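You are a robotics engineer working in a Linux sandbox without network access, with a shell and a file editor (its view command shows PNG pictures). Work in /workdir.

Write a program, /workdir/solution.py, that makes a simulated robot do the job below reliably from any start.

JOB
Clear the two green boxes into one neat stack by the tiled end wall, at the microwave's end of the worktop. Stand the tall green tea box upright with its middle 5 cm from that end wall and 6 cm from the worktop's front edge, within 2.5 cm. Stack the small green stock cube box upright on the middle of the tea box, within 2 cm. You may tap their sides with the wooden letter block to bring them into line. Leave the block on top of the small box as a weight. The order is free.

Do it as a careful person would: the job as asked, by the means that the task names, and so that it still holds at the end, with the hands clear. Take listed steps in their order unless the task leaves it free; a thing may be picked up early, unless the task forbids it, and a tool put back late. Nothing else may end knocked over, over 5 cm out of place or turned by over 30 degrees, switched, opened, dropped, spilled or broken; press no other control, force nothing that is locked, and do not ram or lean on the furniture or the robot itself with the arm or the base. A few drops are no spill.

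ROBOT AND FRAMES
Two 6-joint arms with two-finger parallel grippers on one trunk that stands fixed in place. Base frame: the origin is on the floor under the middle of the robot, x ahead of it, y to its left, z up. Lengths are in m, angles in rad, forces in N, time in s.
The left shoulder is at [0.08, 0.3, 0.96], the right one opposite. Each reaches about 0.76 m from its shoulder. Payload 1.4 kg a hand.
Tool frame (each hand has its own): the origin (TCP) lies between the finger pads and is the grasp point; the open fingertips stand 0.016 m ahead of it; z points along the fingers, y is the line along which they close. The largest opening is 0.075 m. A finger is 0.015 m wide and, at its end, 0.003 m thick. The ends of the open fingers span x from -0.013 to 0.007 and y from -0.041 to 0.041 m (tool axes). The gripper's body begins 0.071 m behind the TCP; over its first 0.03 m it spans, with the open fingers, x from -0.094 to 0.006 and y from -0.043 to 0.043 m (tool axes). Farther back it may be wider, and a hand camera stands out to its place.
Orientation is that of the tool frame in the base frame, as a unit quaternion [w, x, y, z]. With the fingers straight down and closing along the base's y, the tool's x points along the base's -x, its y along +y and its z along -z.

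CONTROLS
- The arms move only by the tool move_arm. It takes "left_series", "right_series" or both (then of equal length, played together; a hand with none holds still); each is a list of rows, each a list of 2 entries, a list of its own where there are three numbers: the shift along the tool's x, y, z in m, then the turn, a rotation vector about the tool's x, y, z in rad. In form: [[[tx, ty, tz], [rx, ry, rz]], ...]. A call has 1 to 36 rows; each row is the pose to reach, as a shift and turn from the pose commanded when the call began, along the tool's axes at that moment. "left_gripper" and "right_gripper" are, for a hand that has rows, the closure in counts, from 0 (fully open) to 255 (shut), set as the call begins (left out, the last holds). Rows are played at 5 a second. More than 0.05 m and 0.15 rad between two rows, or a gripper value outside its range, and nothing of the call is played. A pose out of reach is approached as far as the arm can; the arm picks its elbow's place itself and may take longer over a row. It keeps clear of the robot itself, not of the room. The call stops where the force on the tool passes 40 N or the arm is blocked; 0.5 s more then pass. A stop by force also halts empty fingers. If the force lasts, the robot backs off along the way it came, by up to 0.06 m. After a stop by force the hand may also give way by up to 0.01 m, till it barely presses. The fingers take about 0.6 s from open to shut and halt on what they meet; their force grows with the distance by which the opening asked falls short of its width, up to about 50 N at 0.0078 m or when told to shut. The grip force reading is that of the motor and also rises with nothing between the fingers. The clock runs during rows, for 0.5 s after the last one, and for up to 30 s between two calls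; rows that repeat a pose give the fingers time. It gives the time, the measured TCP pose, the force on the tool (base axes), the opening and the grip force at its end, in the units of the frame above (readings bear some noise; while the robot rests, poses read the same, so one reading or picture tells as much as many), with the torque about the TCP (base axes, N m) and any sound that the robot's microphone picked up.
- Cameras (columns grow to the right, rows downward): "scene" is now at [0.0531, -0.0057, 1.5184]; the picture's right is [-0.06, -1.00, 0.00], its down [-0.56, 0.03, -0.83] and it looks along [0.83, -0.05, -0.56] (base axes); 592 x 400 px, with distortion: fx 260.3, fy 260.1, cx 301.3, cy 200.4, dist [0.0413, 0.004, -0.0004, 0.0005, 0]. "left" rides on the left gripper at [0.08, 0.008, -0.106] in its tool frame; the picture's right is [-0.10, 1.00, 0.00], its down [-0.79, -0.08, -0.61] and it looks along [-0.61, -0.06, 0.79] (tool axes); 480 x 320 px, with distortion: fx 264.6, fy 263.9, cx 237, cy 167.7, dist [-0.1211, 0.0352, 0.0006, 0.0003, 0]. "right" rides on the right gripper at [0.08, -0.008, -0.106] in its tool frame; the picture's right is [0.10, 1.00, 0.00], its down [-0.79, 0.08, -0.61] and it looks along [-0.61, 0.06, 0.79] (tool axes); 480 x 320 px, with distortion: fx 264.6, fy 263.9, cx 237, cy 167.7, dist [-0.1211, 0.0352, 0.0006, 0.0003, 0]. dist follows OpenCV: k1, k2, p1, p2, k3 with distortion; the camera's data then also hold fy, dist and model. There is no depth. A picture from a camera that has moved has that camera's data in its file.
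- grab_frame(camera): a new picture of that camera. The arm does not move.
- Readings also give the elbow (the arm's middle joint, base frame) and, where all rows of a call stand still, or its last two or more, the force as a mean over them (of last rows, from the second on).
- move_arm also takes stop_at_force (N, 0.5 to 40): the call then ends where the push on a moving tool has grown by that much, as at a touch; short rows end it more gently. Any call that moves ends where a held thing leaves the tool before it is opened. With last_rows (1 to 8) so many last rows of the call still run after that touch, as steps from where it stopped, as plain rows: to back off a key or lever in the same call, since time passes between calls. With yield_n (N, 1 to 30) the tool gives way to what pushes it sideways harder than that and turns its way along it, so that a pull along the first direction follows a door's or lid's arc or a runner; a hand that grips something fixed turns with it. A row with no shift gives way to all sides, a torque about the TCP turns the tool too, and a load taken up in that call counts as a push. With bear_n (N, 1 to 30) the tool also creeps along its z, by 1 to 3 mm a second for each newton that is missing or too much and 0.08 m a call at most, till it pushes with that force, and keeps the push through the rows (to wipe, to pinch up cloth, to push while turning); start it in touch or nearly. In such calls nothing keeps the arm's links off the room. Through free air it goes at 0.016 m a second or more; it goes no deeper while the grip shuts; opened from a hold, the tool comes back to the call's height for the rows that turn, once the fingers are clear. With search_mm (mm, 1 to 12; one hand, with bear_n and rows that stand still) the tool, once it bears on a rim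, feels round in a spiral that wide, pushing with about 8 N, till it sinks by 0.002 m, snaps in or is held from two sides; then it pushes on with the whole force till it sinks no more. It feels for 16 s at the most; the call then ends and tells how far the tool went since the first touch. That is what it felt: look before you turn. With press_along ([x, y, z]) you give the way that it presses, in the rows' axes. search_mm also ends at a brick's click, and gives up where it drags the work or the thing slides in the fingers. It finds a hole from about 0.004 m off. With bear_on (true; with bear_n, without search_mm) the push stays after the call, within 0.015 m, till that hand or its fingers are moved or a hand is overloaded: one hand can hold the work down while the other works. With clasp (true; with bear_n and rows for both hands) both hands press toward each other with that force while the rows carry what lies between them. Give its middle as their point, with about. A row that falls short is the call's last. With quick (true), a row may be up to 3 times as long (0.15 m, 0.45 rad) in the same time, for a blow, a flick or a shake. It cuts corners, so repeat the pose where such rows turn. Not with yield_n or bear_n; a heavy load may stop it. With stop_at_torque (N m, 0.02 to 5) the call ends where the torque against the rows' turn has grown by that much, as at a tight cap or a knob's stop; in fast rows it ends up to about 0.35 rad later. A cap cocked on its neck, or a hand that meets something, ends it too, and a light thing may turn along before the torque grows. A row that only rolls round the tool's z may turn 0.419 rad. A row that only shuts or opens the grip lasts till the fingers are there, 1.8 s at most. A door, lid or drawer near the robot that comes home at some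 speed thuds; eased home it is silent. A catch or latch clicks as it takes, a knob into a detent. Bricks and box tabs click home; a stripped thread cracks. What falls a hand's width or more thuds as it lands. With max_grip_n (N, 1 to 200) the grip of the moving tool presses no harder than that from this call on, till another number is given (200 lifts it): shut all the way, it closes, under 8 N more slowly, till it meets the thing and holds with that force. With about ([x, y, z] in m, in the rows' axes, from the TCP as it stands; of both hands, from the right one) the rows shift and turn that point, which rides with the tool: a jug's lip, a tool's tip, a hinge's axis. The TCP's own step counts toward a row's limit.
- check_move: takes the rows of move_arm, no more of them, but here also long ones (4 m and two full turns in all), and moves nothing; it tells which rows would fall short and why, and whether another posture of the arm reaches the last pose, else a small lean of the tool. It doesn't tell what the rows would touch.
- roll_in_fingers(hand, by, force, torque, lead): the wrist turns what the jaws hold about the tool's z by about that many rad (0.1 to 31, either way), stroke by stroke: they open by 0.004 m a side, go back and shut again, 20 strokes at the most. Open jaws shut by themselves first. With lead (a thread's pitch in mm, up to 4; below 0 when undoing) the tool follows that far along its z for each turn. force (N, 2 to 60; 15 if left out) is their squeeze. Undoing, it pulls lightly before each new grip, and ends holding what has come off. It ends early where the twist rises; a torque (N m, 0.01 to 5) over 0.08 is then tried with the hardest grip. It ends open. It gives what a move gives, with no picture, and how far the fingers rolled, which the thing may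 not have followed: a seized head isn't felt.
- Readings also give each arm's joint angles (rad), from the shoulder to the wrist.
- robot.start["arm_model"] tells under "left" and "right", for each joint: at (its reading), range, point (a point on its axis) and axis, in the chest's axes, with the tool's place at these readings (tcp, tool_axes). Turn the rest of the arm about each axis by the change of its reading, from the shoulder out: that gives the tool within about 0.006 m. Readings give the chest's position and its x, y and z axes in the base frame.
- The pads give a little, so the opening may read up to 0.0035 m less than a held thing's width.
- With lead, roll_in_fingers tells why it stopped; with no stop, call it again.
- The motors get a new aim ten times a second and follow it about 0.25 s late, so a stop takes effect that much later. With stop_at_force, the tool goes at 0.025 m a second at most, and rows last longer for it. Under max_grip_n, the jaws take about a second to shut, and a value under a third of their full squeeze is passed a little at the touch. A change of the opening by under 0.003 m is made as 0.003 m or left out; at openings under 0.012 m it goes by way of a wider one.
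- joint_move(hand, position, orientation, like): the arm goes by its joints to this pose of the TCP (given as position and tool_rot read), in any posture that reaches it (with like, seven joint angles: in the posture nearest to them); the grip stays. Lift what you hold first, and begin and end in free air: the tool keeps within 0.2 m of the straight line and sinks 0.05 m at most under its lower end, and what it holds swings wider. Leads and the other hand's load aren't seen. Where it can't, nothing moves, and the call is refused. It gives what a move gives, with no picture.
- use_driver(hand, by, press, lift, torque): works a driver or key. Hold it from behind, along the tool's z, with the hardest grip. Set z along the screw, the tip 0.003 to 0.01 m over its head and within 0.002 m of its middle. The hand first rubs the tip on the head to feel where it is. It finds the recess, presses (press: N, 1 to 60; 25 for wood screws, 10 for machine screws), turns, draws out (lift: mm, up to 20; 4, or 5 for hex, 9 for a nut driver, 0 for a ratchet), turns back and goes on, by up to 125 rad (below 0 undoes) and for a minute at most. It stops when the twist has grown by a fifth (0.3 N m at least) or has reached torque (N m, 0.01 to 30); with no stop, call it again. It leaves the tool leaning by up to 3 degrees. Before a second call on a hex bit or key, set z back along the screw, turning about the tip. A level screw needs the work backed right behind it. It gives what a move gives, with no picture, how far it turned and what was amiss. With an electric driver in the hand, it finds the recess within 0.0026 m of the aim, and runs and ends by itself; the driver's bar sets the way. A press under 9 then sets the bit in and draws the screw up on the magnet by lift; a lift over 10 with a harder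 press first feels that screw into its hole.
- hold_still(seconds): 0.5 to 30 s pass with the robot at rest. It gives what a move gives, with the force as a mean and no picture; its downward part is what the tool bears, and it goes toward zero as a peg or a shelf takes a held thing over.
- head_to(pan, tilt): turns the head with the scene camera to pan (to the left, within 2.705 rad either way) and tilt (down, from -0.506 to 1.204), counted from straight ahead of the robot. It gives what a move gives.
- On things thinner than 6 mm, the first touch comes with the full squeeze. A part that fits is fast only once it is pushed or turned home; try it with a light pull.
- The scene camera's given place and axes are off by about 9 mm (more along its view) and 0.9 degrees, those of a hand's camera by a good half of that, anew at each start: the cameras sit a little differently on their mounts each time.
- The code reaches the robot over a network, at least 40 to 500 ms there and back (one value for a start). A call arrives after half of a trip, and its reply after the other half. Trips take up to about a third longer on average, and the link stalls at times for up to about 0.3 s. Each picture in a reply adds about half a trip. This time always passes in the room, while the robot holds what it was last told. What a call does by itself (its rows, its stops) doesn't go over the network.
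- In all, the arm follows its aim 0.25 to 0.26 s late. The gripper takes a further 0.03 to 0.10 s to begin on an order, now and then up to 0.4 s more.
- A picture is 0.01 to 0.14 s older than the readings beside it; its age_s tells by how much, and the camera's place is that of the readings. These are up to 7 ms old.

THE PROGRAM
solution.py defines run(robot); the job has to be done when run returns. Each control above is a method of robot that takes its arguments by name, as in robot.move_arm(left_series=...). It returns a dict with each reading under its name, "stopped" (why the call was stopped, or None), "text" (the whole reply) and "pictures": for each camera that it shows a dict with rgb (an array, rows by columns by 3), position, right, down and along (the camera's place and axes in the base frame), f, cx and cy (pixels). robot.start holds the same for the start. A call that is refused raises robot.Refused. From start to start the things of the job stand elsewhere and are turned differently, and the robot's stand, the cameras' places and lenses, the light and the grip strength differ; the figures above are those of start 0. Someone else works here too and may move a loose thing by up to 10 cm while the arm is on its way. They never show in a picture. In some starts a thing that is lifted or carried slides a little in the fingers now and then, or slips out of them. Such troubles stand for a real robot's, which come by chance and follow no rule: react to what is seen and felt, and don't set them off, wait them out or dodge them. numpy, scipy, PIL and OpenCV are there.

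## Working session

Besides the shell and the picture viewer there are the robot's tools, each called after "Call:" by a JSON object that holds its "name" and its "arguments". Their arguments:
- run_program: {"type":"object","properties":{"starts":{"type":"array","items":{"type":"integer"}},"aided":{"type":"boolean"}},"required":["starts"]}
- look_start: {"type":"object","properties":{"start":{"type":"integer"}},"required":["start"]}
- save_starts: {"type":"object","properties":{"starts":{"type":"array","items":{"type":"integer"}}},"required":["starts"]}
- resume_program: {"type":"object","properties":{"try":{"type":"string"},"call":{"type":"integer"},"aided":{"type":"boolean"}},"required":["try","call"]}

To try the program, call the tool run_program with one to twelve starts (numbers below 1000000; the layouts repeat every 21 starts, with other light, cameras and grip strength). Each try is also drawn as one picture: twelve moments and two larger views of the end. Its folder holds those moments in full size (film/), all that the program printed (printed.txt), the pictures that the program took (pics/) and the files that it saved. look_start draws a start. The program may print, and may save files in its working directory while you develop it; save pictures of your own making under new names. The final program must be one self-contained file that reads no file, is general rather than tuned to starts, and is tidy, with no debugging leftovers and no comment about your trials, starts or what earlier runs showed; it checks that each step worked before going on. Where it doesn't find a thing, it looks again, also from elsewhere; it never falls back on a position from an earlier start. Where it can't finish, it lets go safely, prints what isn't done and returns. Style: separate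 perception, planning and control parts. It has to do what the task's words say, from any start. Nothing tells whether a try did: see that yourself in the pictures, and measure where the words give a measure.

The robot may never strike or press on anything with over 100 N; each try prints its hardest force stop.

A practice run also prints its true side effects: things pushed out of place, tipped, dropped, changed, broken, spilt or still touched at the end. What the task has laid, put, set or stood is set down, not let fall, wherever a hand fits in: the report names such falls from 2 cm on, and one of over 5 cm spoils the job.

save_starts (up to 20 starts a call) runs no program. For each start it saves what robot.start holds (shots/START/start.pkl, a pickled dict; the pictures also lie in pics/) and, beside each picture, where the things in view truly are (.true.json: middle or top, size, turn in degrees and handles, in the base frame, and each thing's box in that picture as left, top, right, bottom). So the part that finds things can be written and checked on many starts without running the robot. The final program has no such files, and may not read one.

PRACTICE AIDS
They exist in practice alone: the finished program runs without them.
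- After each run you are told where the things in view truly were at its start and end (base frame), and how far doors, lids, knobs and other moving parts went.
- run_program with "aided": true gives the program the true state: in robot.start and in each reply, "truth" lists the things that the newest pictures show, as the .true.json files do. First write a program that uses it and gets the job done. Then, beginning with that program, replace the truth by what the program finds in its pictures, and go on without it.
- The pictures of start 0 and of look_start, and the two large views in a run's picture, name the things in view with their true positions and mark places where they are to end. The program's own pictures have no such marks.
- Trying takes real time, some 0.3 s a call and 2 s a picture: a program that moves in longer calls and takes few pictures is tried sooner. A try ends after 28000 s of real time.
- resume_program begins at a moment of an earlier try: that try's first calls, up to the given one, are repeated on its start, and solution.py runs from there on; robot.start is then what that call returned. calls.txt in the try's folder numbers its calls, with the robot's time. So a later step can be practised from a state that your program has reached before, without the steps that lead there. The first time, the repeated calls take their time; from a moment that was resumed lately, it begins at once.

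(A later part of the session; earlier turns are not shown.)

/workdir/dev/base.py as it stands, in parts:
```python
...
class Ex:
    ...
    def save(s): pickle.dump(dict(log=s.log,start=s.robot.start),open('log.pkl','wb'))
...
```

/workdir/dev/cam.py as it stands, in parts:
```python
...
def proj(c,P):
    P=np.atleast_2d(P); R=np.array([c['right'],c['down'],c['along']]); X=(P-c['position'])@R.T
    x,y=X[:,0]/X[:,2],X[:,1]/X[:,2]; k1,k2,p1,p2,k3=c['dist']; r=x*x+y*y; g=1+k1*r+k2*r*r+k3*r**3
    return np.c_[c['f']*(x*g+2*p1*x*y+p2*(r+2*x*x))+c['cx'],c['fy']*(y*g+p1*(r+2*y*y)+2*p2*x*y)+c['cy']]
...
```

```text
truly, at the start (base frame, m): box of peppermint tea middle [0.597, 0.092, 0.975], turned -180.0 degrees; box of stock cubes middle [0.543, -0.285, 0.94], turned -180.0 degrees; letter block a middle [0.553, -0.14, 0.93], turned 116.0 degrees; washing machine power button middle [0.428, 0.314, 0.787], slid to -0.0 (shut 0.0, open 0.003); washing machine start button middle [0.428, 0.279, 0.745], slid to -0.0 (shut 0.0, open 0.003); washing machine programme dial middle [0.421, 0.521, 0.765], turned to 0.0 degrees (shut 0.0, open 240.0); stop button middle [0.682, -0.459, 0.953], slid to -0.0 (shut 0.0, open 0.002); door middle [0.698, -0.266, 1.043], turned to 0.0 degrees (shut 0.0, open 100.0); start button middle [0.682, -0.503, 0.953], slid to -0.0 (shut 0.0, open 0.002); time dial middle [0.673, -0.481, 1.048], turned to 0.0 degrees (shut 0.0, open 330.0); back door thumb-turn middle [0.4, -0.71, 0.95], turned to 90.0 degrees (shut 90.0, open 0.0); washing machine detergent drawer middle [0.494, 0.693, 0.757], slid to 0.0 (shut 0.0, open 0.16); back door handle middle [0.361, -0.692, 1.07], turned to -0.0 degrees (shut 0.0, open 40.0)
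truly, at the end (base frame, m): box of peppermint tea middle [0.597, 0.092, 0.975], turned -180.0 degrees; worktop over the washer top [0.781, 0.154, 0.91], turned -180.0 degrees; box of stock cubes middle [0.542, -0.285, 0.94], turned -178.0 degrees; letter block a middle [0.565, -0.07, 0.93], turned 120.0 degrees; washing machine power button middle [0.428, 0.314, 0.787], slid to -0.0 (shut 0.0, open 0.003); door middle [0.698, -0.266, 1.043], turned to 0.0 degrees (shut 0.0, open 100.0); washing machine start button middle [0.428, 0.279, 0.745], slid to -0.0 (shut 0.0, open 0.003); stop button middle [0.682, -0.459, 0.953], slid to -0.0 (shut 0.0, open 0.002); time dial middle [0.673, -0.481, 1.048], turned to 0.0 degrees (shut 0.0, open 330.0); start button middle [0.682, -0.503, 0.953], slid to -0.0 (shut 0.0, open 0.002); washing machine programme dial middle [0.421, 0.521, 0.765], turned to 0.0 degrees (shut 0.0, open 240.0); toaster browning dial middle [0.772, -0.048, 0.948], turned to 100.0 degrees (shut 0.0, open 250.0); back door handle middle [0.361, -0.692, 1.07], turned to -0.0 degrees (shut 0.0, open 40.0); back door thumb-turn middle [0.4, -0.71, 0.95], turned to 90.0 degrees (shut 90.0, open 0.0); microwave middle [0.857, -0.322, 1.037], turned -90.0 degrees; toaster cancel button middle [0.775, 0.012, 0.948], slid to -0.0 (shut 0.0, open 0.002)
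truly, parts that move: washing machine power button slides from 0 (shut) to 3 (open) mm: -0 at the start, -0 to -0 on the way, -0 at the end; washing machine start button slides from 0 (shut) to 3 (open) mm: -0 at the start, -0 to -0 on the way, -0 at the end; washing machine programme dial turns from 0 (shut) to 240 (open) degrees: 0 at the start, 0 to 0 on the way, 0 at the end; stop button slides from 0 (shut) to 2 (open) mm: -0 at the start, -0 to -0 on the way, -0 at the end; door turns from 0 (shut) to 100 (open) degrees: 0 at the start, 0 to 0 on the way, 0 at the end; start button slides from 0 (shut) to 2 (open) mm: -0 at the start, -0 to -0 on the way, -0 at the end; time dial turns from 0 (shut) to 330 (open) degrees: 0 at the start, 0 to 0 on the way, 0 at the end; back door thumb-turn turns from 90 (shut) to 0 (open) degrees: 90 at the start, 90 to 90 on the way, 90 at the end
 -178.0 5 inhand [3. 0. 5.] 0.0393 7.6 [-0.7, 0.0, -3.1]
  carry[0, 0, 0.08]  cubes [0.541, -0.284, 1.006] -178.0 5 inhand [4. 0. 5.] 0.0393 8.2 [0.0, 0.2, -4.9]
  carry[0, 0, 0.14]  cubes [0.543, -0.284, 1.065] -178.0 7 inhand [ 5. -1.  6.] 0.0393 7.5 [5.2, -0.4, 0.4]
  carry[0, -0.06, 0.14]  cubes [0.542, -0.345, 1.066] -179.0 7 inhand [4. 0. 5.] 0.0393 7.7 [-1.2, 0.1, -2.9]
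  carry[0, 0.03, 0.14]  cubes [0.54, -0.254, 1.068] -177.0 8 inhand [ 4. -1.  4.] 0.0393 7.1 [-2.2, -1.2, -3.1]
  carry[0, 0, 0.08]  cubes [0.543, -0.283, 1.022] -178.0 4 inhand [3. 0. 4.] 0.0393 7.2 [0.5, 0.0, -0.6]
  carry[0, 0, 0.02]  cubes [0.542, -0.283, 0.963] -178.0 4 inhand [3. 1. 5.] 0.0393 7.4 [1.4, -0.5, 1.1]
  carry[0, 0, 0]  cubes [0.542, -0.283, 0.942] -178.0 4 inhand [3. 1. 4.] 0.0393 7.9 [-1.0, -0.1, 1.9]
  open  cubes [0.542, -0.285, 0.94] -178.0 0 inhand [ 5. -1.  6.] 0.0749 0.0 [-1.3, 0.2, 0.4]
.
.
.
.
.
.
.
.
.
.
.
.
.
.
.
.
.
.
.
.
.
.
.
.
.
.
.
.
.
.
.
.
.
.
.
.
.
.
.
.
.
.
.
.
.
.
.
.
.
.
.
.
.
.
.
.
.
.
.
.
.
.
.
.
.
.
.
.
.
.
.
.
.
.
.
.
.
.
.
.
.
.
.
.
.
.
.
.
.
.
.
.
.
.
.
.
.
.
.
.
.
.
.
.
.
.
.
.
.
.
.
.
.
.
.
.
.
.
.
.
.
.
.
.
.
.
.
.
.
.
.
.
.
.
.
.
.
.
.
.
.
.
.
.
.
.
.
.
.
.
.
.
.
.
.
.
.
.
.
.
.
.
.
.
.
.
.
.
.
.
.
.
.
.
.
.
.
.
.
.
.
.
.
.
.
.
.
.
.
.
.
.
.
.
.
.
.
.
.
.
.
.
.
.
.
.
.
.
.
.
.
.
.
.
.
.
.
.
.
.
.
.
.
.
.
.
.
.
.
.
.
.
.
.
.
.
.
.
.
.
.
.
.
.
.
.
.
.
.
.
.
.
.
.
.
.
.
.
.
.
.
.
.
.
.
.
.
.
.
.
.
.
.
.
.
.
.
.
.
.
.
.
.
.
.
.
.
.
.
.
.
.
.
.
.
.
.
.
.
.
.
.
.
.
.
.
.
.
.
.
.
.
.
.
.
.
.
.
.
.
.
.
.
.
.
.
.
.
.
.
.
.
.
.
.
.
.
.
.
.
.
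.
.
.
.
.
.
.
.
.
.
.
.
.
.
.
.
.
.
.
.
.
.
.
.
.
.
.
.
.
.
.
.
.
.
.
.
.
.
.
.
.
.
.
.
.
.
.
.
.
.
.
.
.
.
.
.
.
.
.
.
.
.
.
.
.
.
.
.
.
.
.
.
.
.
.
.
.
.
.
.
.
.
.
.
.
.
.
.
.
.
.
.
.
.
.
.
.
.
.
.
.
.
.
.
.
.
.
.
.
.
.
.
.
.
.
.
.
.
.
.
.
.
.
.
.
.
.
.
.
.
.
.
.
.
.
.
.
.
.
.
.
.
.
.
.
.
.
.
.
.
.
.
.
.
.
.
.
.
.
.
.
.
.
.
.
.
.
.
.
.
.
.
.
.
.
.
.
.
.
.
.
.
.
.
.
.
.
.
.
.
.
.
.
.
.
.
.
.
.
.
.
.
.
.
.
.
.
.
.
.
.
.
.
.
.
.
.
.
.
.
.
.
.
.
.
.
.
.
.
.
.
.
.
.
.
.
.
.
.
.
.
.
.
.
.
.
.
.
.
.
.
.
.
.
.
.
.
.
.
.
.
.
.
.
.
.
.
.
.
.
.
.
.
.
.
.
.
.
.
.
.
.
.
.
.
.
.
.
.
.
.
.
.
.
.
.
.
.
.
.
.
.
.
.
.
.
.
.
.
.
.
.
.
.
.
.
.
.
.
.
.
.
.
.
.
.
.
.
.
.
.
.
.
.
.
.
.
.
.
.
.
.
.
.
.
.
.
.
.
.
.
.
.
.
.
.
.
.
.
.
.
.
.
.
.
.
.
.
.
.
.
.
.
.
.
.
.
.
.
.
.
.
.
.
.
.
.
.
.
.
.
.
.
.
.
.
.
.
.
.
.
.
.
.
.
.
.
.
.
.
.
.
.
.
.
.
.
.
.
.
.
.
.
.
.
.
.
.
.
.
.
.
.
.
.
.
.
.
.
.
.
.
.
.
.
.
.
.
.
.
.
.
.
.
.
.
.
.
.

start 13: the program ran to its end; ended at 81 s after 50 calls; force stops 0; side effects: none; picture: runs/007_start13/film.png
truly, at the start (base frame, m): box of peppermint tea middle [0.62, 0.052, 0.975], turned -83.0 degrees; worktop over the washer top [0.781, 0.154, 0.91], turned -180.0 degrees; box of stock cubes middle [0.55, -0.255, 0.94], turned -180.0 degrees; letter block a middle [0.561, -0.128, 0.93], turned 115.0 degrees; washing machine power button middle [0.428, 0.314, 0.787], slid to -0.0 (shut 0.0, open 0.003); washing machine start button middle [0.428, 0.279, 0.745], slid to -0.0 (shut 0.0, open 0.003); washing machine programme dial middle [0.421, 0.521, 0.765], turned to 0.0 degrees (shut 0.0, open 240.0); door middle [0.698, -0.266, 1.043], turned to 0.0 degrees (shut 0.0, open 100.0); time dial middle [0.673, -0.481, 1.048], turned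 to 0.0 degrees (shut 0.0, open 330.0); washing machine detergent drawer middle [0.494, 0.693, 0.757], slid to 0.0 (shut 0.0, open 0.16); back door handle middle [0.361, -0.692, 1.07], turned to -0.0 degrees (shut 0.0, open 40.0)
truly, at the end (base frame, m): box of peppermint tea middle [0.62, 0.052, 0.975], turned -83.0 degrees; worktop over the washer top [0.781, 0.154, 0.91], turned -180.0 degrees; box of stock cubes middle [0.552, -0.255, 0.94], turned -176.0 degrees; letter block a middle [0.562, -0.127, 0.93], turned 117.0 degrees; washing machine power button middle [0.428, 0.314, 0.787], slid to -0.0 (shut 0.0, open 0.003); door middle [0.698, -0.266, 1.043], turned to 0.0 degrees (shut 0.0, open 100.0); washing machine start button middle [0.428, 0.279, 0.745], slid to -0.0 (shut 0.0, open 0.003); stop button middle [0.682, -0.459, 0.953], slid to -0.0 (shut 0.0, open 0.002); time dial middle [0.673, -0.481, 1.048], turned to 0.0 degrees (shut 0.0, open 330.0); washing machine programme dial middle [0.421, 0.521, 0.765], turned to 0.0 degrees (shut 0.0, open 240.0); start button middle [0.682, -0.503, 0.953], slid to -0.0 (shut 0.0, open 0.002); toaster browning dial middle [0.772, -0.048, 0.948], turned to 100.0 degrees (shut 0.0, open 250.0); toaster cancel button middle [0.775, 0.012, 0.948], slid to -0.0 (shut 0.0, open 0.002); microwave middle [0.857, -0.322, 1.037], turned -90.0 degrees; back door handle middle [0.361, -0.692, 1.07], turned to -0.0 degrees (shut 0.0, open 40.0)
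truly, parts that move: washing machine power button slides from 0 (shut) to 3 (open) mm: -0 at the start, -0 to -0 on the way, -0 at the end; washing machine start button slides from 0 (shut) to 3 (open) mm: -0 at the start, -0 to -0 on the way, -0 at the end; washing machine programme dial turns from 0 (shut) to 240 (open) degrees: 0 at the start, 0 to 0 on the way, 0 at the end; door turns from 0 (shut) to 100 (open) degrees: 0 at the start, 0 to 0 on the way, 0 at the end; time dial turns from 0 (shut) to 330 (open) degrees: 0 at the start, 0 to 0 on the way, 0 at the end; washing machine detergent drawer slides from 0 (shut) to 160 (open) mm: 0 at the start, 0 to 0 on the way, 0 at the end; back door handle turns from 0 (shut) to 40 (open) degrees: -0 at the start, -0 to -0 on the way, -0 at the end; stop button slides from 0 (shut) to 2 (open) mm: -0 at the start, -0 to -0 on the way, -0 at the end
  7.] 0.0392 10.5 [-2.0, 0.2, -0.6]
  carry[0, 0, 0.03]  cubes [0.548, -0.255, 0.952] -178.0 2 inhand [4. 0. 8.] 0.0392 9.8 [-0.6, -0.7, -3.1]
  carry[0, 0, 0.08]  cubes [0.548, -0.255, 1.004] -178.0 2 inhand [5. 0. 7.] 0.0392 9.6 [6.1, 0.9, -0.2]
  carry[0, 0, 0.14]  cubes [0.553, -0.257, 1.058] -177.0 7 inhand [ 9. -2. 10.] 0.0392 9.0 [0.4, -0.7, -2.5]
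  carry[0, -0.06, 0.14]  cubes [0.553, -0.313, 1.064] -177.0 8 inhand [ 8.  0. 10.] 0.0392 9.4 [5.2, 0.0, 0.1]
  carry[0, 0.03, 0.14]  cubes [0.551, -0.23, 1.072] -176.0 9 inhand [ 8. -3. 10.] 0.0392 8.5 [-4.6, -1.5, -2.9]
  carry[0, 0, 0.08]  cubes [0.551, -0.254, 1.017] -176.0 3 inhand [ 8. -0.  9.] 0.0392 9.3 [-0.3, 0.2, 0.4]
  carry[0, 0, 0.02]  cubes [0.551, -0.254, 0.955] -176.0 3 inhand [ 8. -0.  9.] 0.0392 8.7 [1.8, 0.6, 2.5]
  carry[0, 0, 0]  cubes [0.552, -0.254, 0.941] -176.0 2 inhand [ 8. -0.  9.] 0.0392 9.4 [0.5, 0.8, 2.5]
.
.
.
.
.
.
.
.
.
.
.
.
.
.
.
.
.
.
.
.
.
.
.
.
.
.
.
.
.
.
.
.
.
.
.
.
.
.
.
.
.
.
.
.
.
.
.
.
.
.
.
.
.
.
.
.
.
.
.
.
.
.
.
.
.
.
.
.
.
.
.
.
.
.
.
.
.
.
.
.
.
.
.
.
.
.
.
.
.
.
.
.
.
.
.
.
.
.
.
.
.
.
.
.
.
.
.
.
.
.
.
.
.
.
.
.
.
.
.
.
.
.
.
.
.
.
.
.
.
.
.
.
.
.
.
.
.
.
.
.
.
.
.
.
.
.
.
.
.
.
.
.
.
.
.
.
.
.
.
.
.
.
.
.
.
.
.
.
.
.
.
.
.
.
.
.
.
.
.
.
.
.
.
.
.
.
.
.
.
.
.
.
.
.
.
.
.
.
.
.
.
.
.
.
.
.
.
.
.
.
.
.
.
.
.
.
.
.
.
.
.
.
.
.
.
.
.
.
.
.
.
.
.
.
.
.
.
.
.
.
.
.
.
.
.
.
.
.
.
.
.
.
.
.
.
.
.
.
.
.
.
.
.
.
.
.
.
.
.
.
.
.
.
.
.
.
.
.
.
.
.
.
.
.
.
.
.
.
.
.
.
.
.
.
.
.
.
.
.
.
.
.
.
.
.
.
.
.
.
.
.
.
.
.
.
.
.
.
.
.
.
.
.
.
.
.
.
.
.
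.
.
.
.
.
.
.
.
.
.
.
.
.
.
.
.
.
.
.
.
.
.
.
.
.
.
.
.
.
.
.
.
.
.
.
.
.
.
.
.
.
.
.
.
.
.
.
.
.
.
.
.
.
.
.
.
.
.
.
.
.
.
.
.
.
.
.
.
.
.
.
.
.
.
.
.
.
.
.
.
.
.
.
.
.
.
.
.
.
.
.
.
.
.
.
.
.
.
.
.
.
.
.
.
.
.
.
.
.
.
.
.
.
.
.
.
.
.
.
.
.
.
.
.
.
.
.
.
.
.
.
.
.
.
.
.
.
.
.
.
.
.
.
.
.
.
.
.
.
.
.
.
.
.
.
.
.
.
.
.
.
.
.
.
.
.
.
.
.
.
.
.
.
.
.
.
.
.
.
.
.
.
.
.
.
.
.
.
.
.
.
.
.
.
.
.
.
.
.
.
.
.
.
.
.
.
.
.
.
.
.
.
.
.
.
.
.
.
.
.
.
.
.
.
.
.
.
.
.
.
.
.
.
.
.
.
.
.
.
.
.
.
.
.
.
.
.
.
.
.
.
.
.
.
.
.
.
.
.
.
.
.
.
.
.
.
.
.
.
.
.
.
.
.
.
.
.
.
.
.
.
.
.
.
.
.
.
.
.
.
.
.
.
.
.
.
.
.
.
.
.
.
.
.
.
.
.
.
.
.
.
.
.
.
.
.
.
.
.
.
.
.
.
.
.
.
.
.
.
.
.
.
.
.
.
.
.
.
.
.
.
.
.
.
.
.
.
.
.
.
.
.
.
.
.
.
.
.
.
.
.
.
.
.
.
.
.
.
.
.
.
.
.
.
.
.
.
.
.
.
.
.
.
.
.
.
.
.
.
.
.
.
.
.
.
.
.
.
.
.
.
.
.
.
.
.
.
.
.
.
.
.
.
.
.
.
.
.
.
.
.
.
.
.
.
.
.
.
.
.
.
.
.
.
.
.
.
.
.
.
.
.
.
.
.
.
.
.
.
.
.
.
.
.
.
.
.
.
.
.
.
.
.
.
.
.
.
.
.
.
.
```

```bash
cd /workdir
for s in 0 2 9 13; do echo == $s; grep -v '^\.$' runs/007_start$s/printed.txt | grep -E "app|STOP|lock" | cut -c1-130 | head -12; done; grep -l app runs/007*/printed.txt
```

```text
== 0
  close lock a [0.606, -0.136, 0.93] -53.0 0 inhand [ 8. -0.  7.] 0.0396 14.1 [-1.2, 0.3, 1.4]
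  close lock a [0.606, -0.136, 0.93] -53.0 0 inhand [ 8. -0.  7.] 0.0396 14.2 [-1.2, 0.1, 2.1]
  carry[0, 0, 0.01] lock a [0.603, -0.136, 0.933] -53.0 1 inhand [9. 1. 8.] 0.0396 14.0 [-4.6, -0.9, -1.4]
  carry[0, 0, 0.03] lock a [0.605, -0.136, 0.953] -53.0 1 inhand [ 8. -0.  7.] 0.0396 14.1 [-8.0, -2.0, -3.7]
  carry[0, 0, 0.08] lock a [0.606, -0.136, 1.008] -53.0 0 inhand [ 8. -1.  8.] 0.0396 14.0 [-7.0, -1.4, -3.6]
  carry[0, 0, 0.14] lock a [0.608, -0.129, 1.054] -53.0 6 inhand [ 7.  3. 10.] 0.0396 14.4 [-2.6, -1.2, -3.0]
  carry[0, -0.06, 0.14] lock a [0.611, -0.193, 1.059] -53.0 7 inhand [7. 1. 8.] 0.0396 14.3 [6.0, 0.8, 0.9]
  carry[0, 0.03, 0.14] lock a [0.605, -0.105, 1.062] -53.0 9 inhand [11.  0. 11.] 0.0396 14.1 [-1.5, -0.1, -1.0]
  carry[0, 0, 0.08] lock a [0.605, -0.132, 1.009] -53.0 2 inhand [10.  3. 11.] 0.0396 14.3 [-2.8, -0.1, 0.5]
  carry[0, 0, 0.02] lock a [0.603, -0.133, 0.94] -53.0 1 inhand [12.  2. 11.] 0.0396 14.0 [4.7, 0.7, 1.5]
  carry[0, 0, 0] lock a [0.607, -0.132, 0.93] -53.0 0 inhand [12.  1. 10.] 0.0396 14.2 [4.2, 0.7, 3.3]
 STOP carry[0, 0, 0.08] stopped in row 3 (right hand): the held thing left the tool; the commanded pose is now the measured one [0
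== 2
  app0.10 lock a [0.554, -0.219, 0.93] -115.0 0 inhand [  4. -30.  78.] 0.075 0.0 [2.7, -2.5, 2.9]
  app0.07 lock a [0.563, -0.255, 0.93] -115.0 0 inhand [-31. -27.  90.] 0.075 0.1 [-3.6, -2.6, -1.2]
  close lock a [0.563, -0.255, 0.93] -114.0 0 inhand [ 5. -0.  8.] 0.0398 13.3 [-1.2, -0.2, -0.4]
  close lock a [0.563, -0.255, 0.93] -114.0 0 inhand [ 5. -0.  8.] 0.0398 12.9 [-2.3, -0.1, 0.5]
  carry[0, 0, 0.01] lock a [0.562, -0.256, 0.933] -114.0 1 inhand [ 5. -1.  8.] 0.0398 13.0 [-4.3, 0.2, -1.3]
  carry[0, 0, 0.03] lock a [0.562, -0.256, 0.946] -114.0 2 inhand [ 5. -1.  8.] 0.0398 13.0 [-1.6, 0.1, -3.4]
  carry[0, 0, 0.08] lock a [0.564, -0.256, 0.996] -114.0 1 inhand [ 5. -1.  8.] 0.0398 13.9 [0.1, -0.1, -2.6]
  carry[0, 0, 0.14] lock a [0.566, -0.259, 1.056] -115.0 7 inhand [ 4. -2.  9.] 0.0398 13.5 [-2.0, -1.3, -3.9]
  carry[0, -0.06, 0.14] lock a [0.564, -0.317, 1.063] -114.0 7 inhand [ 5. -1.  7.] 0.0398 13.5 [3.7, 1.0, 2.4]
  carry[0, 0.03, 0.14] lock a [0.565, -0.228, 1.067] -114.0 8 inhand [ 4. -2.  8.] 0.0398 13.2 [-4.8, -3.0, -3.9]
  carry[0, 0, 0.08] lock a [0.562, -0.256, 1.009] -114.0 0 inhand [ 5. -0.  7.] 0.0398 13.2 [-5.3, -1.6, -2.6]
  carry[0, 0, 0.02] lock a [0.565, -0.257, 0.954] -114.0 0 inhand [ 4. -1.  7.] 0.0398 13.2 [0.4, 1.3, 1.6]
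== 9
  app0.10 lock a [0.558, -0.095, 0.93] 113.0 0 inhand [-47.  38. 121.] 0.0749 0.1 [-6.0, -2.6, -2.8]
  app0.07 lock a [0.561, -0.065, 0.93] 113.0 0 inhand [-26.  25.  85.] 0.0749 0.0 [-4.6, -1.3, -0.4]
  close lock a [0.563, -0.069, 0.932] 115.0 5 inhand [ 5. -5.  6.] 0.0395 14.8 [-1.6, -0.2, 0.8]
  close lock a [0.563, -0.069, 0.932] 115.0 5 inhand [ 5. -5.  6.] 0.0395 15.3 [-1.4, 0.0, 0.0]
  carry[0, 0, 0.01] lock a [0.562, -0.07, 0.934] 116.0 5 inhand [ 5. -5.  7.] 0.0395 14.8 [-5.1, -2.3, -3.5]
  carry[0, 0, 0.03] lock a [0.561, -0.07, 0.946] 116.0 5 inhand [ 6. -4.  7.] 0.0395 15.7 [-1.2, -0.3, -1.7]
  carry[0, 0, 0.08] lock a [0.564, -0.069, 1.0] 116.0 5 inhand [ 5. -5.  7.] 0.0395 15.1 [-0.8, -0.4, -1.7]
  carry[0, 0, 0.14] lock a [0.564, -0.069, 1.053] 115.0 7 inhand [ 6. -5.  7.] 0.0395 15.5 [-3.1, -2.4, -3.9]
  carry[0, -0.06, 0.14] lock a [0.564, -0.124, 1.058] 115.0 8 inhand [ 6. -2.  7.] 0.0395 15.3 [3.9, 1.5, 1.6]
  carry[0, 0.03, 0.14] lock a [0.563, -0.037, 1.067] 115.0 9 inhand [ 6. -5.  8.] 0.0395 15.3 [-8.3, -5.8, -5.6]
  carry[0, 0, 0.08] lock a [0.563, -0.066, 1.013] 115.0 5 inhand [ 5. -3.  7.] 0.0395 15.6 [2.0, 1.2, 2.8]
  carry[0, 0, 0.02] lock a [0.562, -0.066, 0.953] 115.0 5 inhand [ 5. -3.  7.] 0.0395 15.3 [-2.8, -0.2, 0.4]
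== 13
  close lock a [0.564, -0.131, 0.931] 119.0 3 inhand [ 6. -4.  7.] 0.0398 13.1 [-3.2, -1.4, -0.6]
  close lock a [0.564, -0.131, 0.931] 119.0 3 inhand [ 5. -4.  7.] 0.0398 12.8 [-3.2, -1.0, -0.8]
  carry[0, 0, 0.01] lock a [0.561, -0.132, 0.931] 119.0 3 inhand [ 7. -4.  7.] 0.0398 13.2 [-3.1, -1.5, -1.4]
  carry[0, 0, 0.03] lock a [0.561, -0.132, 0.944] 119.0 3 inhand [ 6. -4.  8.] 0.0398 13.6 [1.5, -0.2, -2.1]
  carry[0, 0, 0.08] lock a [0.562, -0.132, 0.996] 119.0 3 inhand [ 7. -3.  8.] 0.0398 13.5 [-2.2, -0.7, -3.6]
  carry[0, 0, 0.14] lock a [0.564, -0.129, 1.053] 119.0 6 inhand [ 7. -1.  8.] 0.0398 12.9 [-2.1, -0.1, -3.0]
  carry[0, -0.06, 0.14] lock a [0.567, -0.187, 1.061] 118.0 7 inhand [ 6. -1.  7.] 0.0398 12.6 [5.2, 0.6, 2.6]
  carry[0, 0.03, 0.14] lock a [0.563, -0.1, 1.068] 119.0 8 inhand [ 6. -4.  7.] 0.0398 12.8 [-3.0, -1.4, -2.3]
  carry[0, 0, 0.08] lock a [0.562, -0.125, 1.013] 119.0 3 inhand [ 5. -1.  7.] 0.0398 12.6 [-1.3, 0.0, 0.2]
  carry[0, 0, 0.02] lock a [0.561, -0.126, 0.953] 119.0 3 inhand [ 5. -1.  8.] 0.0398 12.8 [-0.1, 1.6, 1.9]
  carry[0, 0, 0] lock a [0.561, -0.126, 0.932] 119.0 3 inhand [ 6. -1.  7.] 0.0398 12.7 [0.9, 0.4, 2.3]
  open lock a [0.562, -0.127, 0.93] 117.0 0 inhand [ 6. -3.  8.] 0.0748 0.1 [1.0, 0.9, 2.9]
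runs/007_start2/printed.txt
runs/007_start9/printed.txt
```

```bash
cd /workdir
python3 -c "
from PIL import Image
import pickle,numpy as np
ims=[]
for i in (1,4,6,7,10,18):
    s=pickle.load(open(f'shots/{i}/start.pkl','rb'))
    ims+= [s['pictures'][c]['rgb'][::-1,::-1] for c in('left','right')]
Image.fromarray(np.vstack([np.hstack(ims[i:i+4]) for i in range(0,12,4)])).save('pics/a.png')
print(set((pickle.load(open(f'shots/{i}/start.pkl','rb'))['pictures']['left']['cx']) for i in range(40)))
"
```

```text
{237.0}
```

View /workdir/pics/a.png

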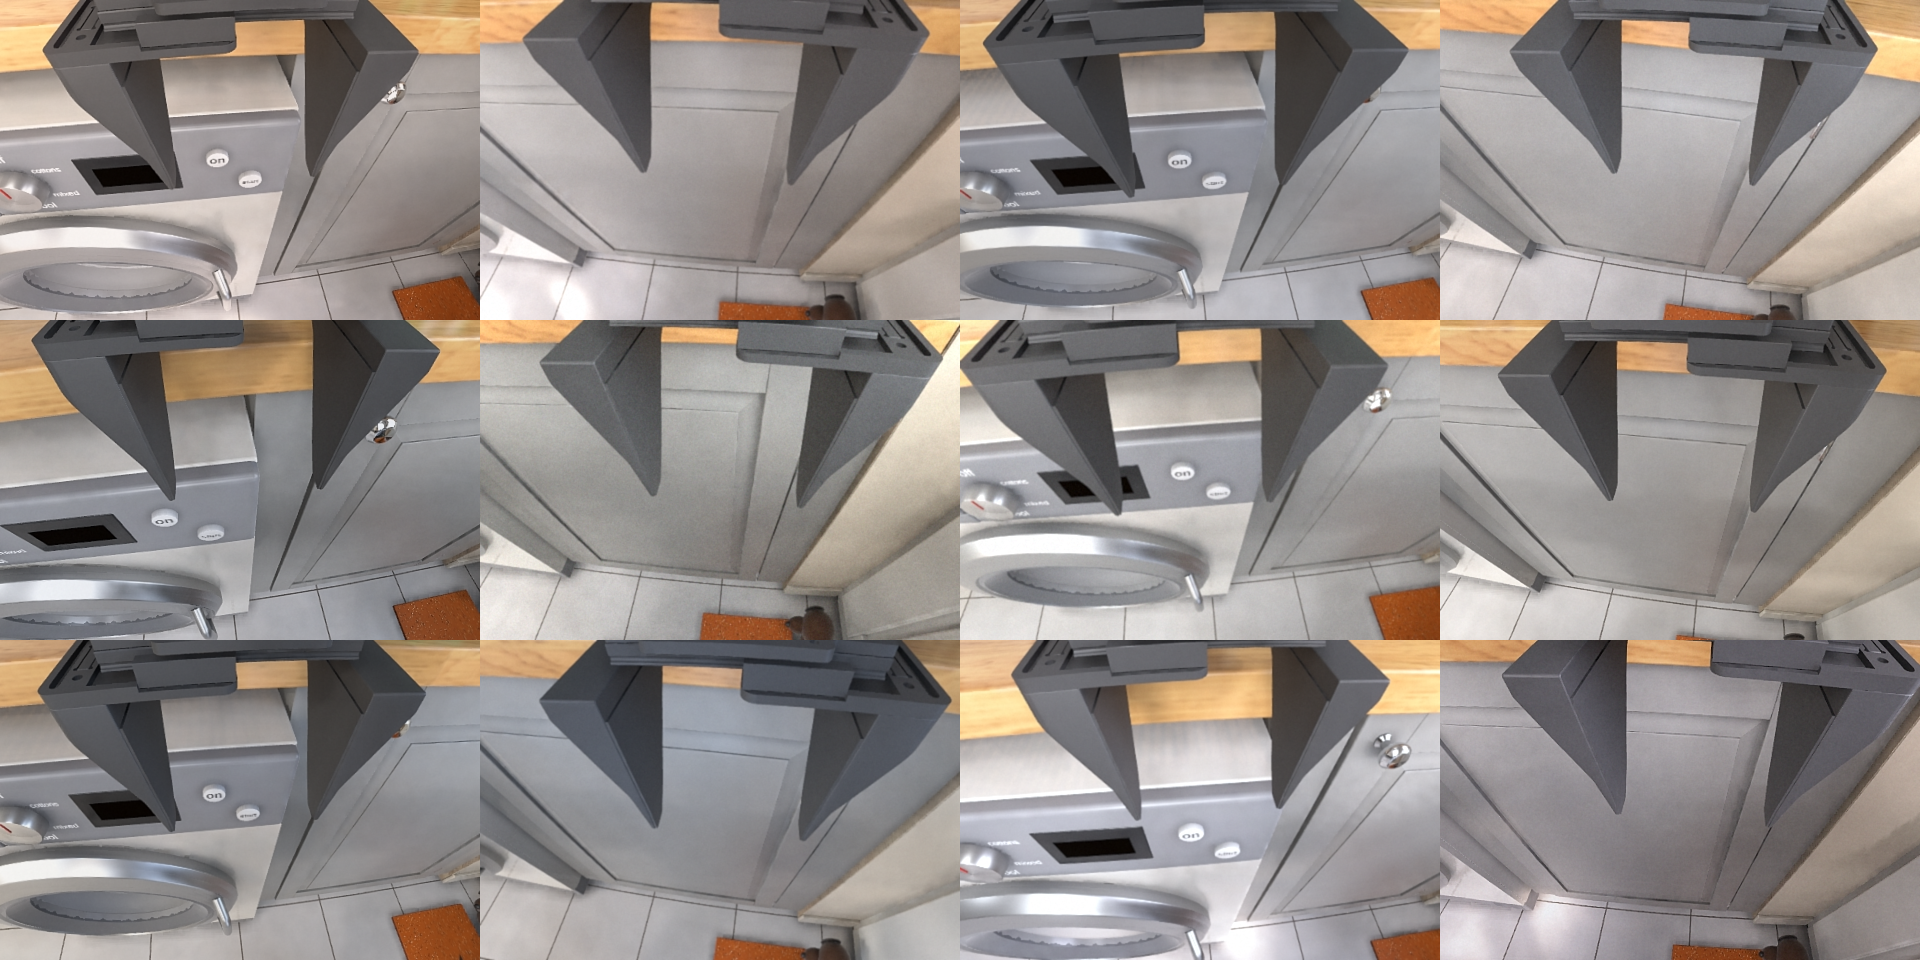

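```bash
cd /workdir; python3 -c "
from PIL import Image
import pickle,numpy as np,cv2
ims=[]
for i,tags in ((7,('block0.14','stock0.14','stockheld')),(3,('block0.07','stock0.07','blockheld')),(6,('a','block0.14')),(13,('block0.14','stock0.14')),(9,('block0.07','stock0.14'))):
    d=pickle.load(open(f'runs/007_start{i}/log.pkl','rb'))
    ims+=[l['pic']['rgb'][::-1,::-1] for l in d['log'] if l['cam']=='right' and l['tag'] in tags]
Image.fromarray(np.vstack([np.hstack(ims[i:i+4]) for i in range(0,12,4)])).save('pics/a.png')
import json,sys
sys.path.insert(0,'dev'); from cam import *
rows=[]
for name in('tea','stock','block'):
  row=[]
  for i in (4,6,7,8,10,13,15,17,18,21,24,27,31,33):
    c=pickle.load(open(f'shots/{i}/start.pkl','rb'))['pictures']['scene']
    t=[t for t in json.load(open(f'shots/{i}/pics/000_scene.true.json'))['things'] if name in t['name']][0]
    u=proj(c,t['centre'])[0].astype(int); h=32 if name=='tea' else 22 if name=='stock' else 16
    row.append(cv2.resize(c['rgb'][u[1]-h:u[1]+h,u[0]-h:u[0]+h],(132,132),interpolation=cv2.INTER_CUBIC))
  rows.append(np.hstack(row))
Image.fromarray(np.vstack(rows)).save('pics/b.png')
"
```

```text
(no output)
```

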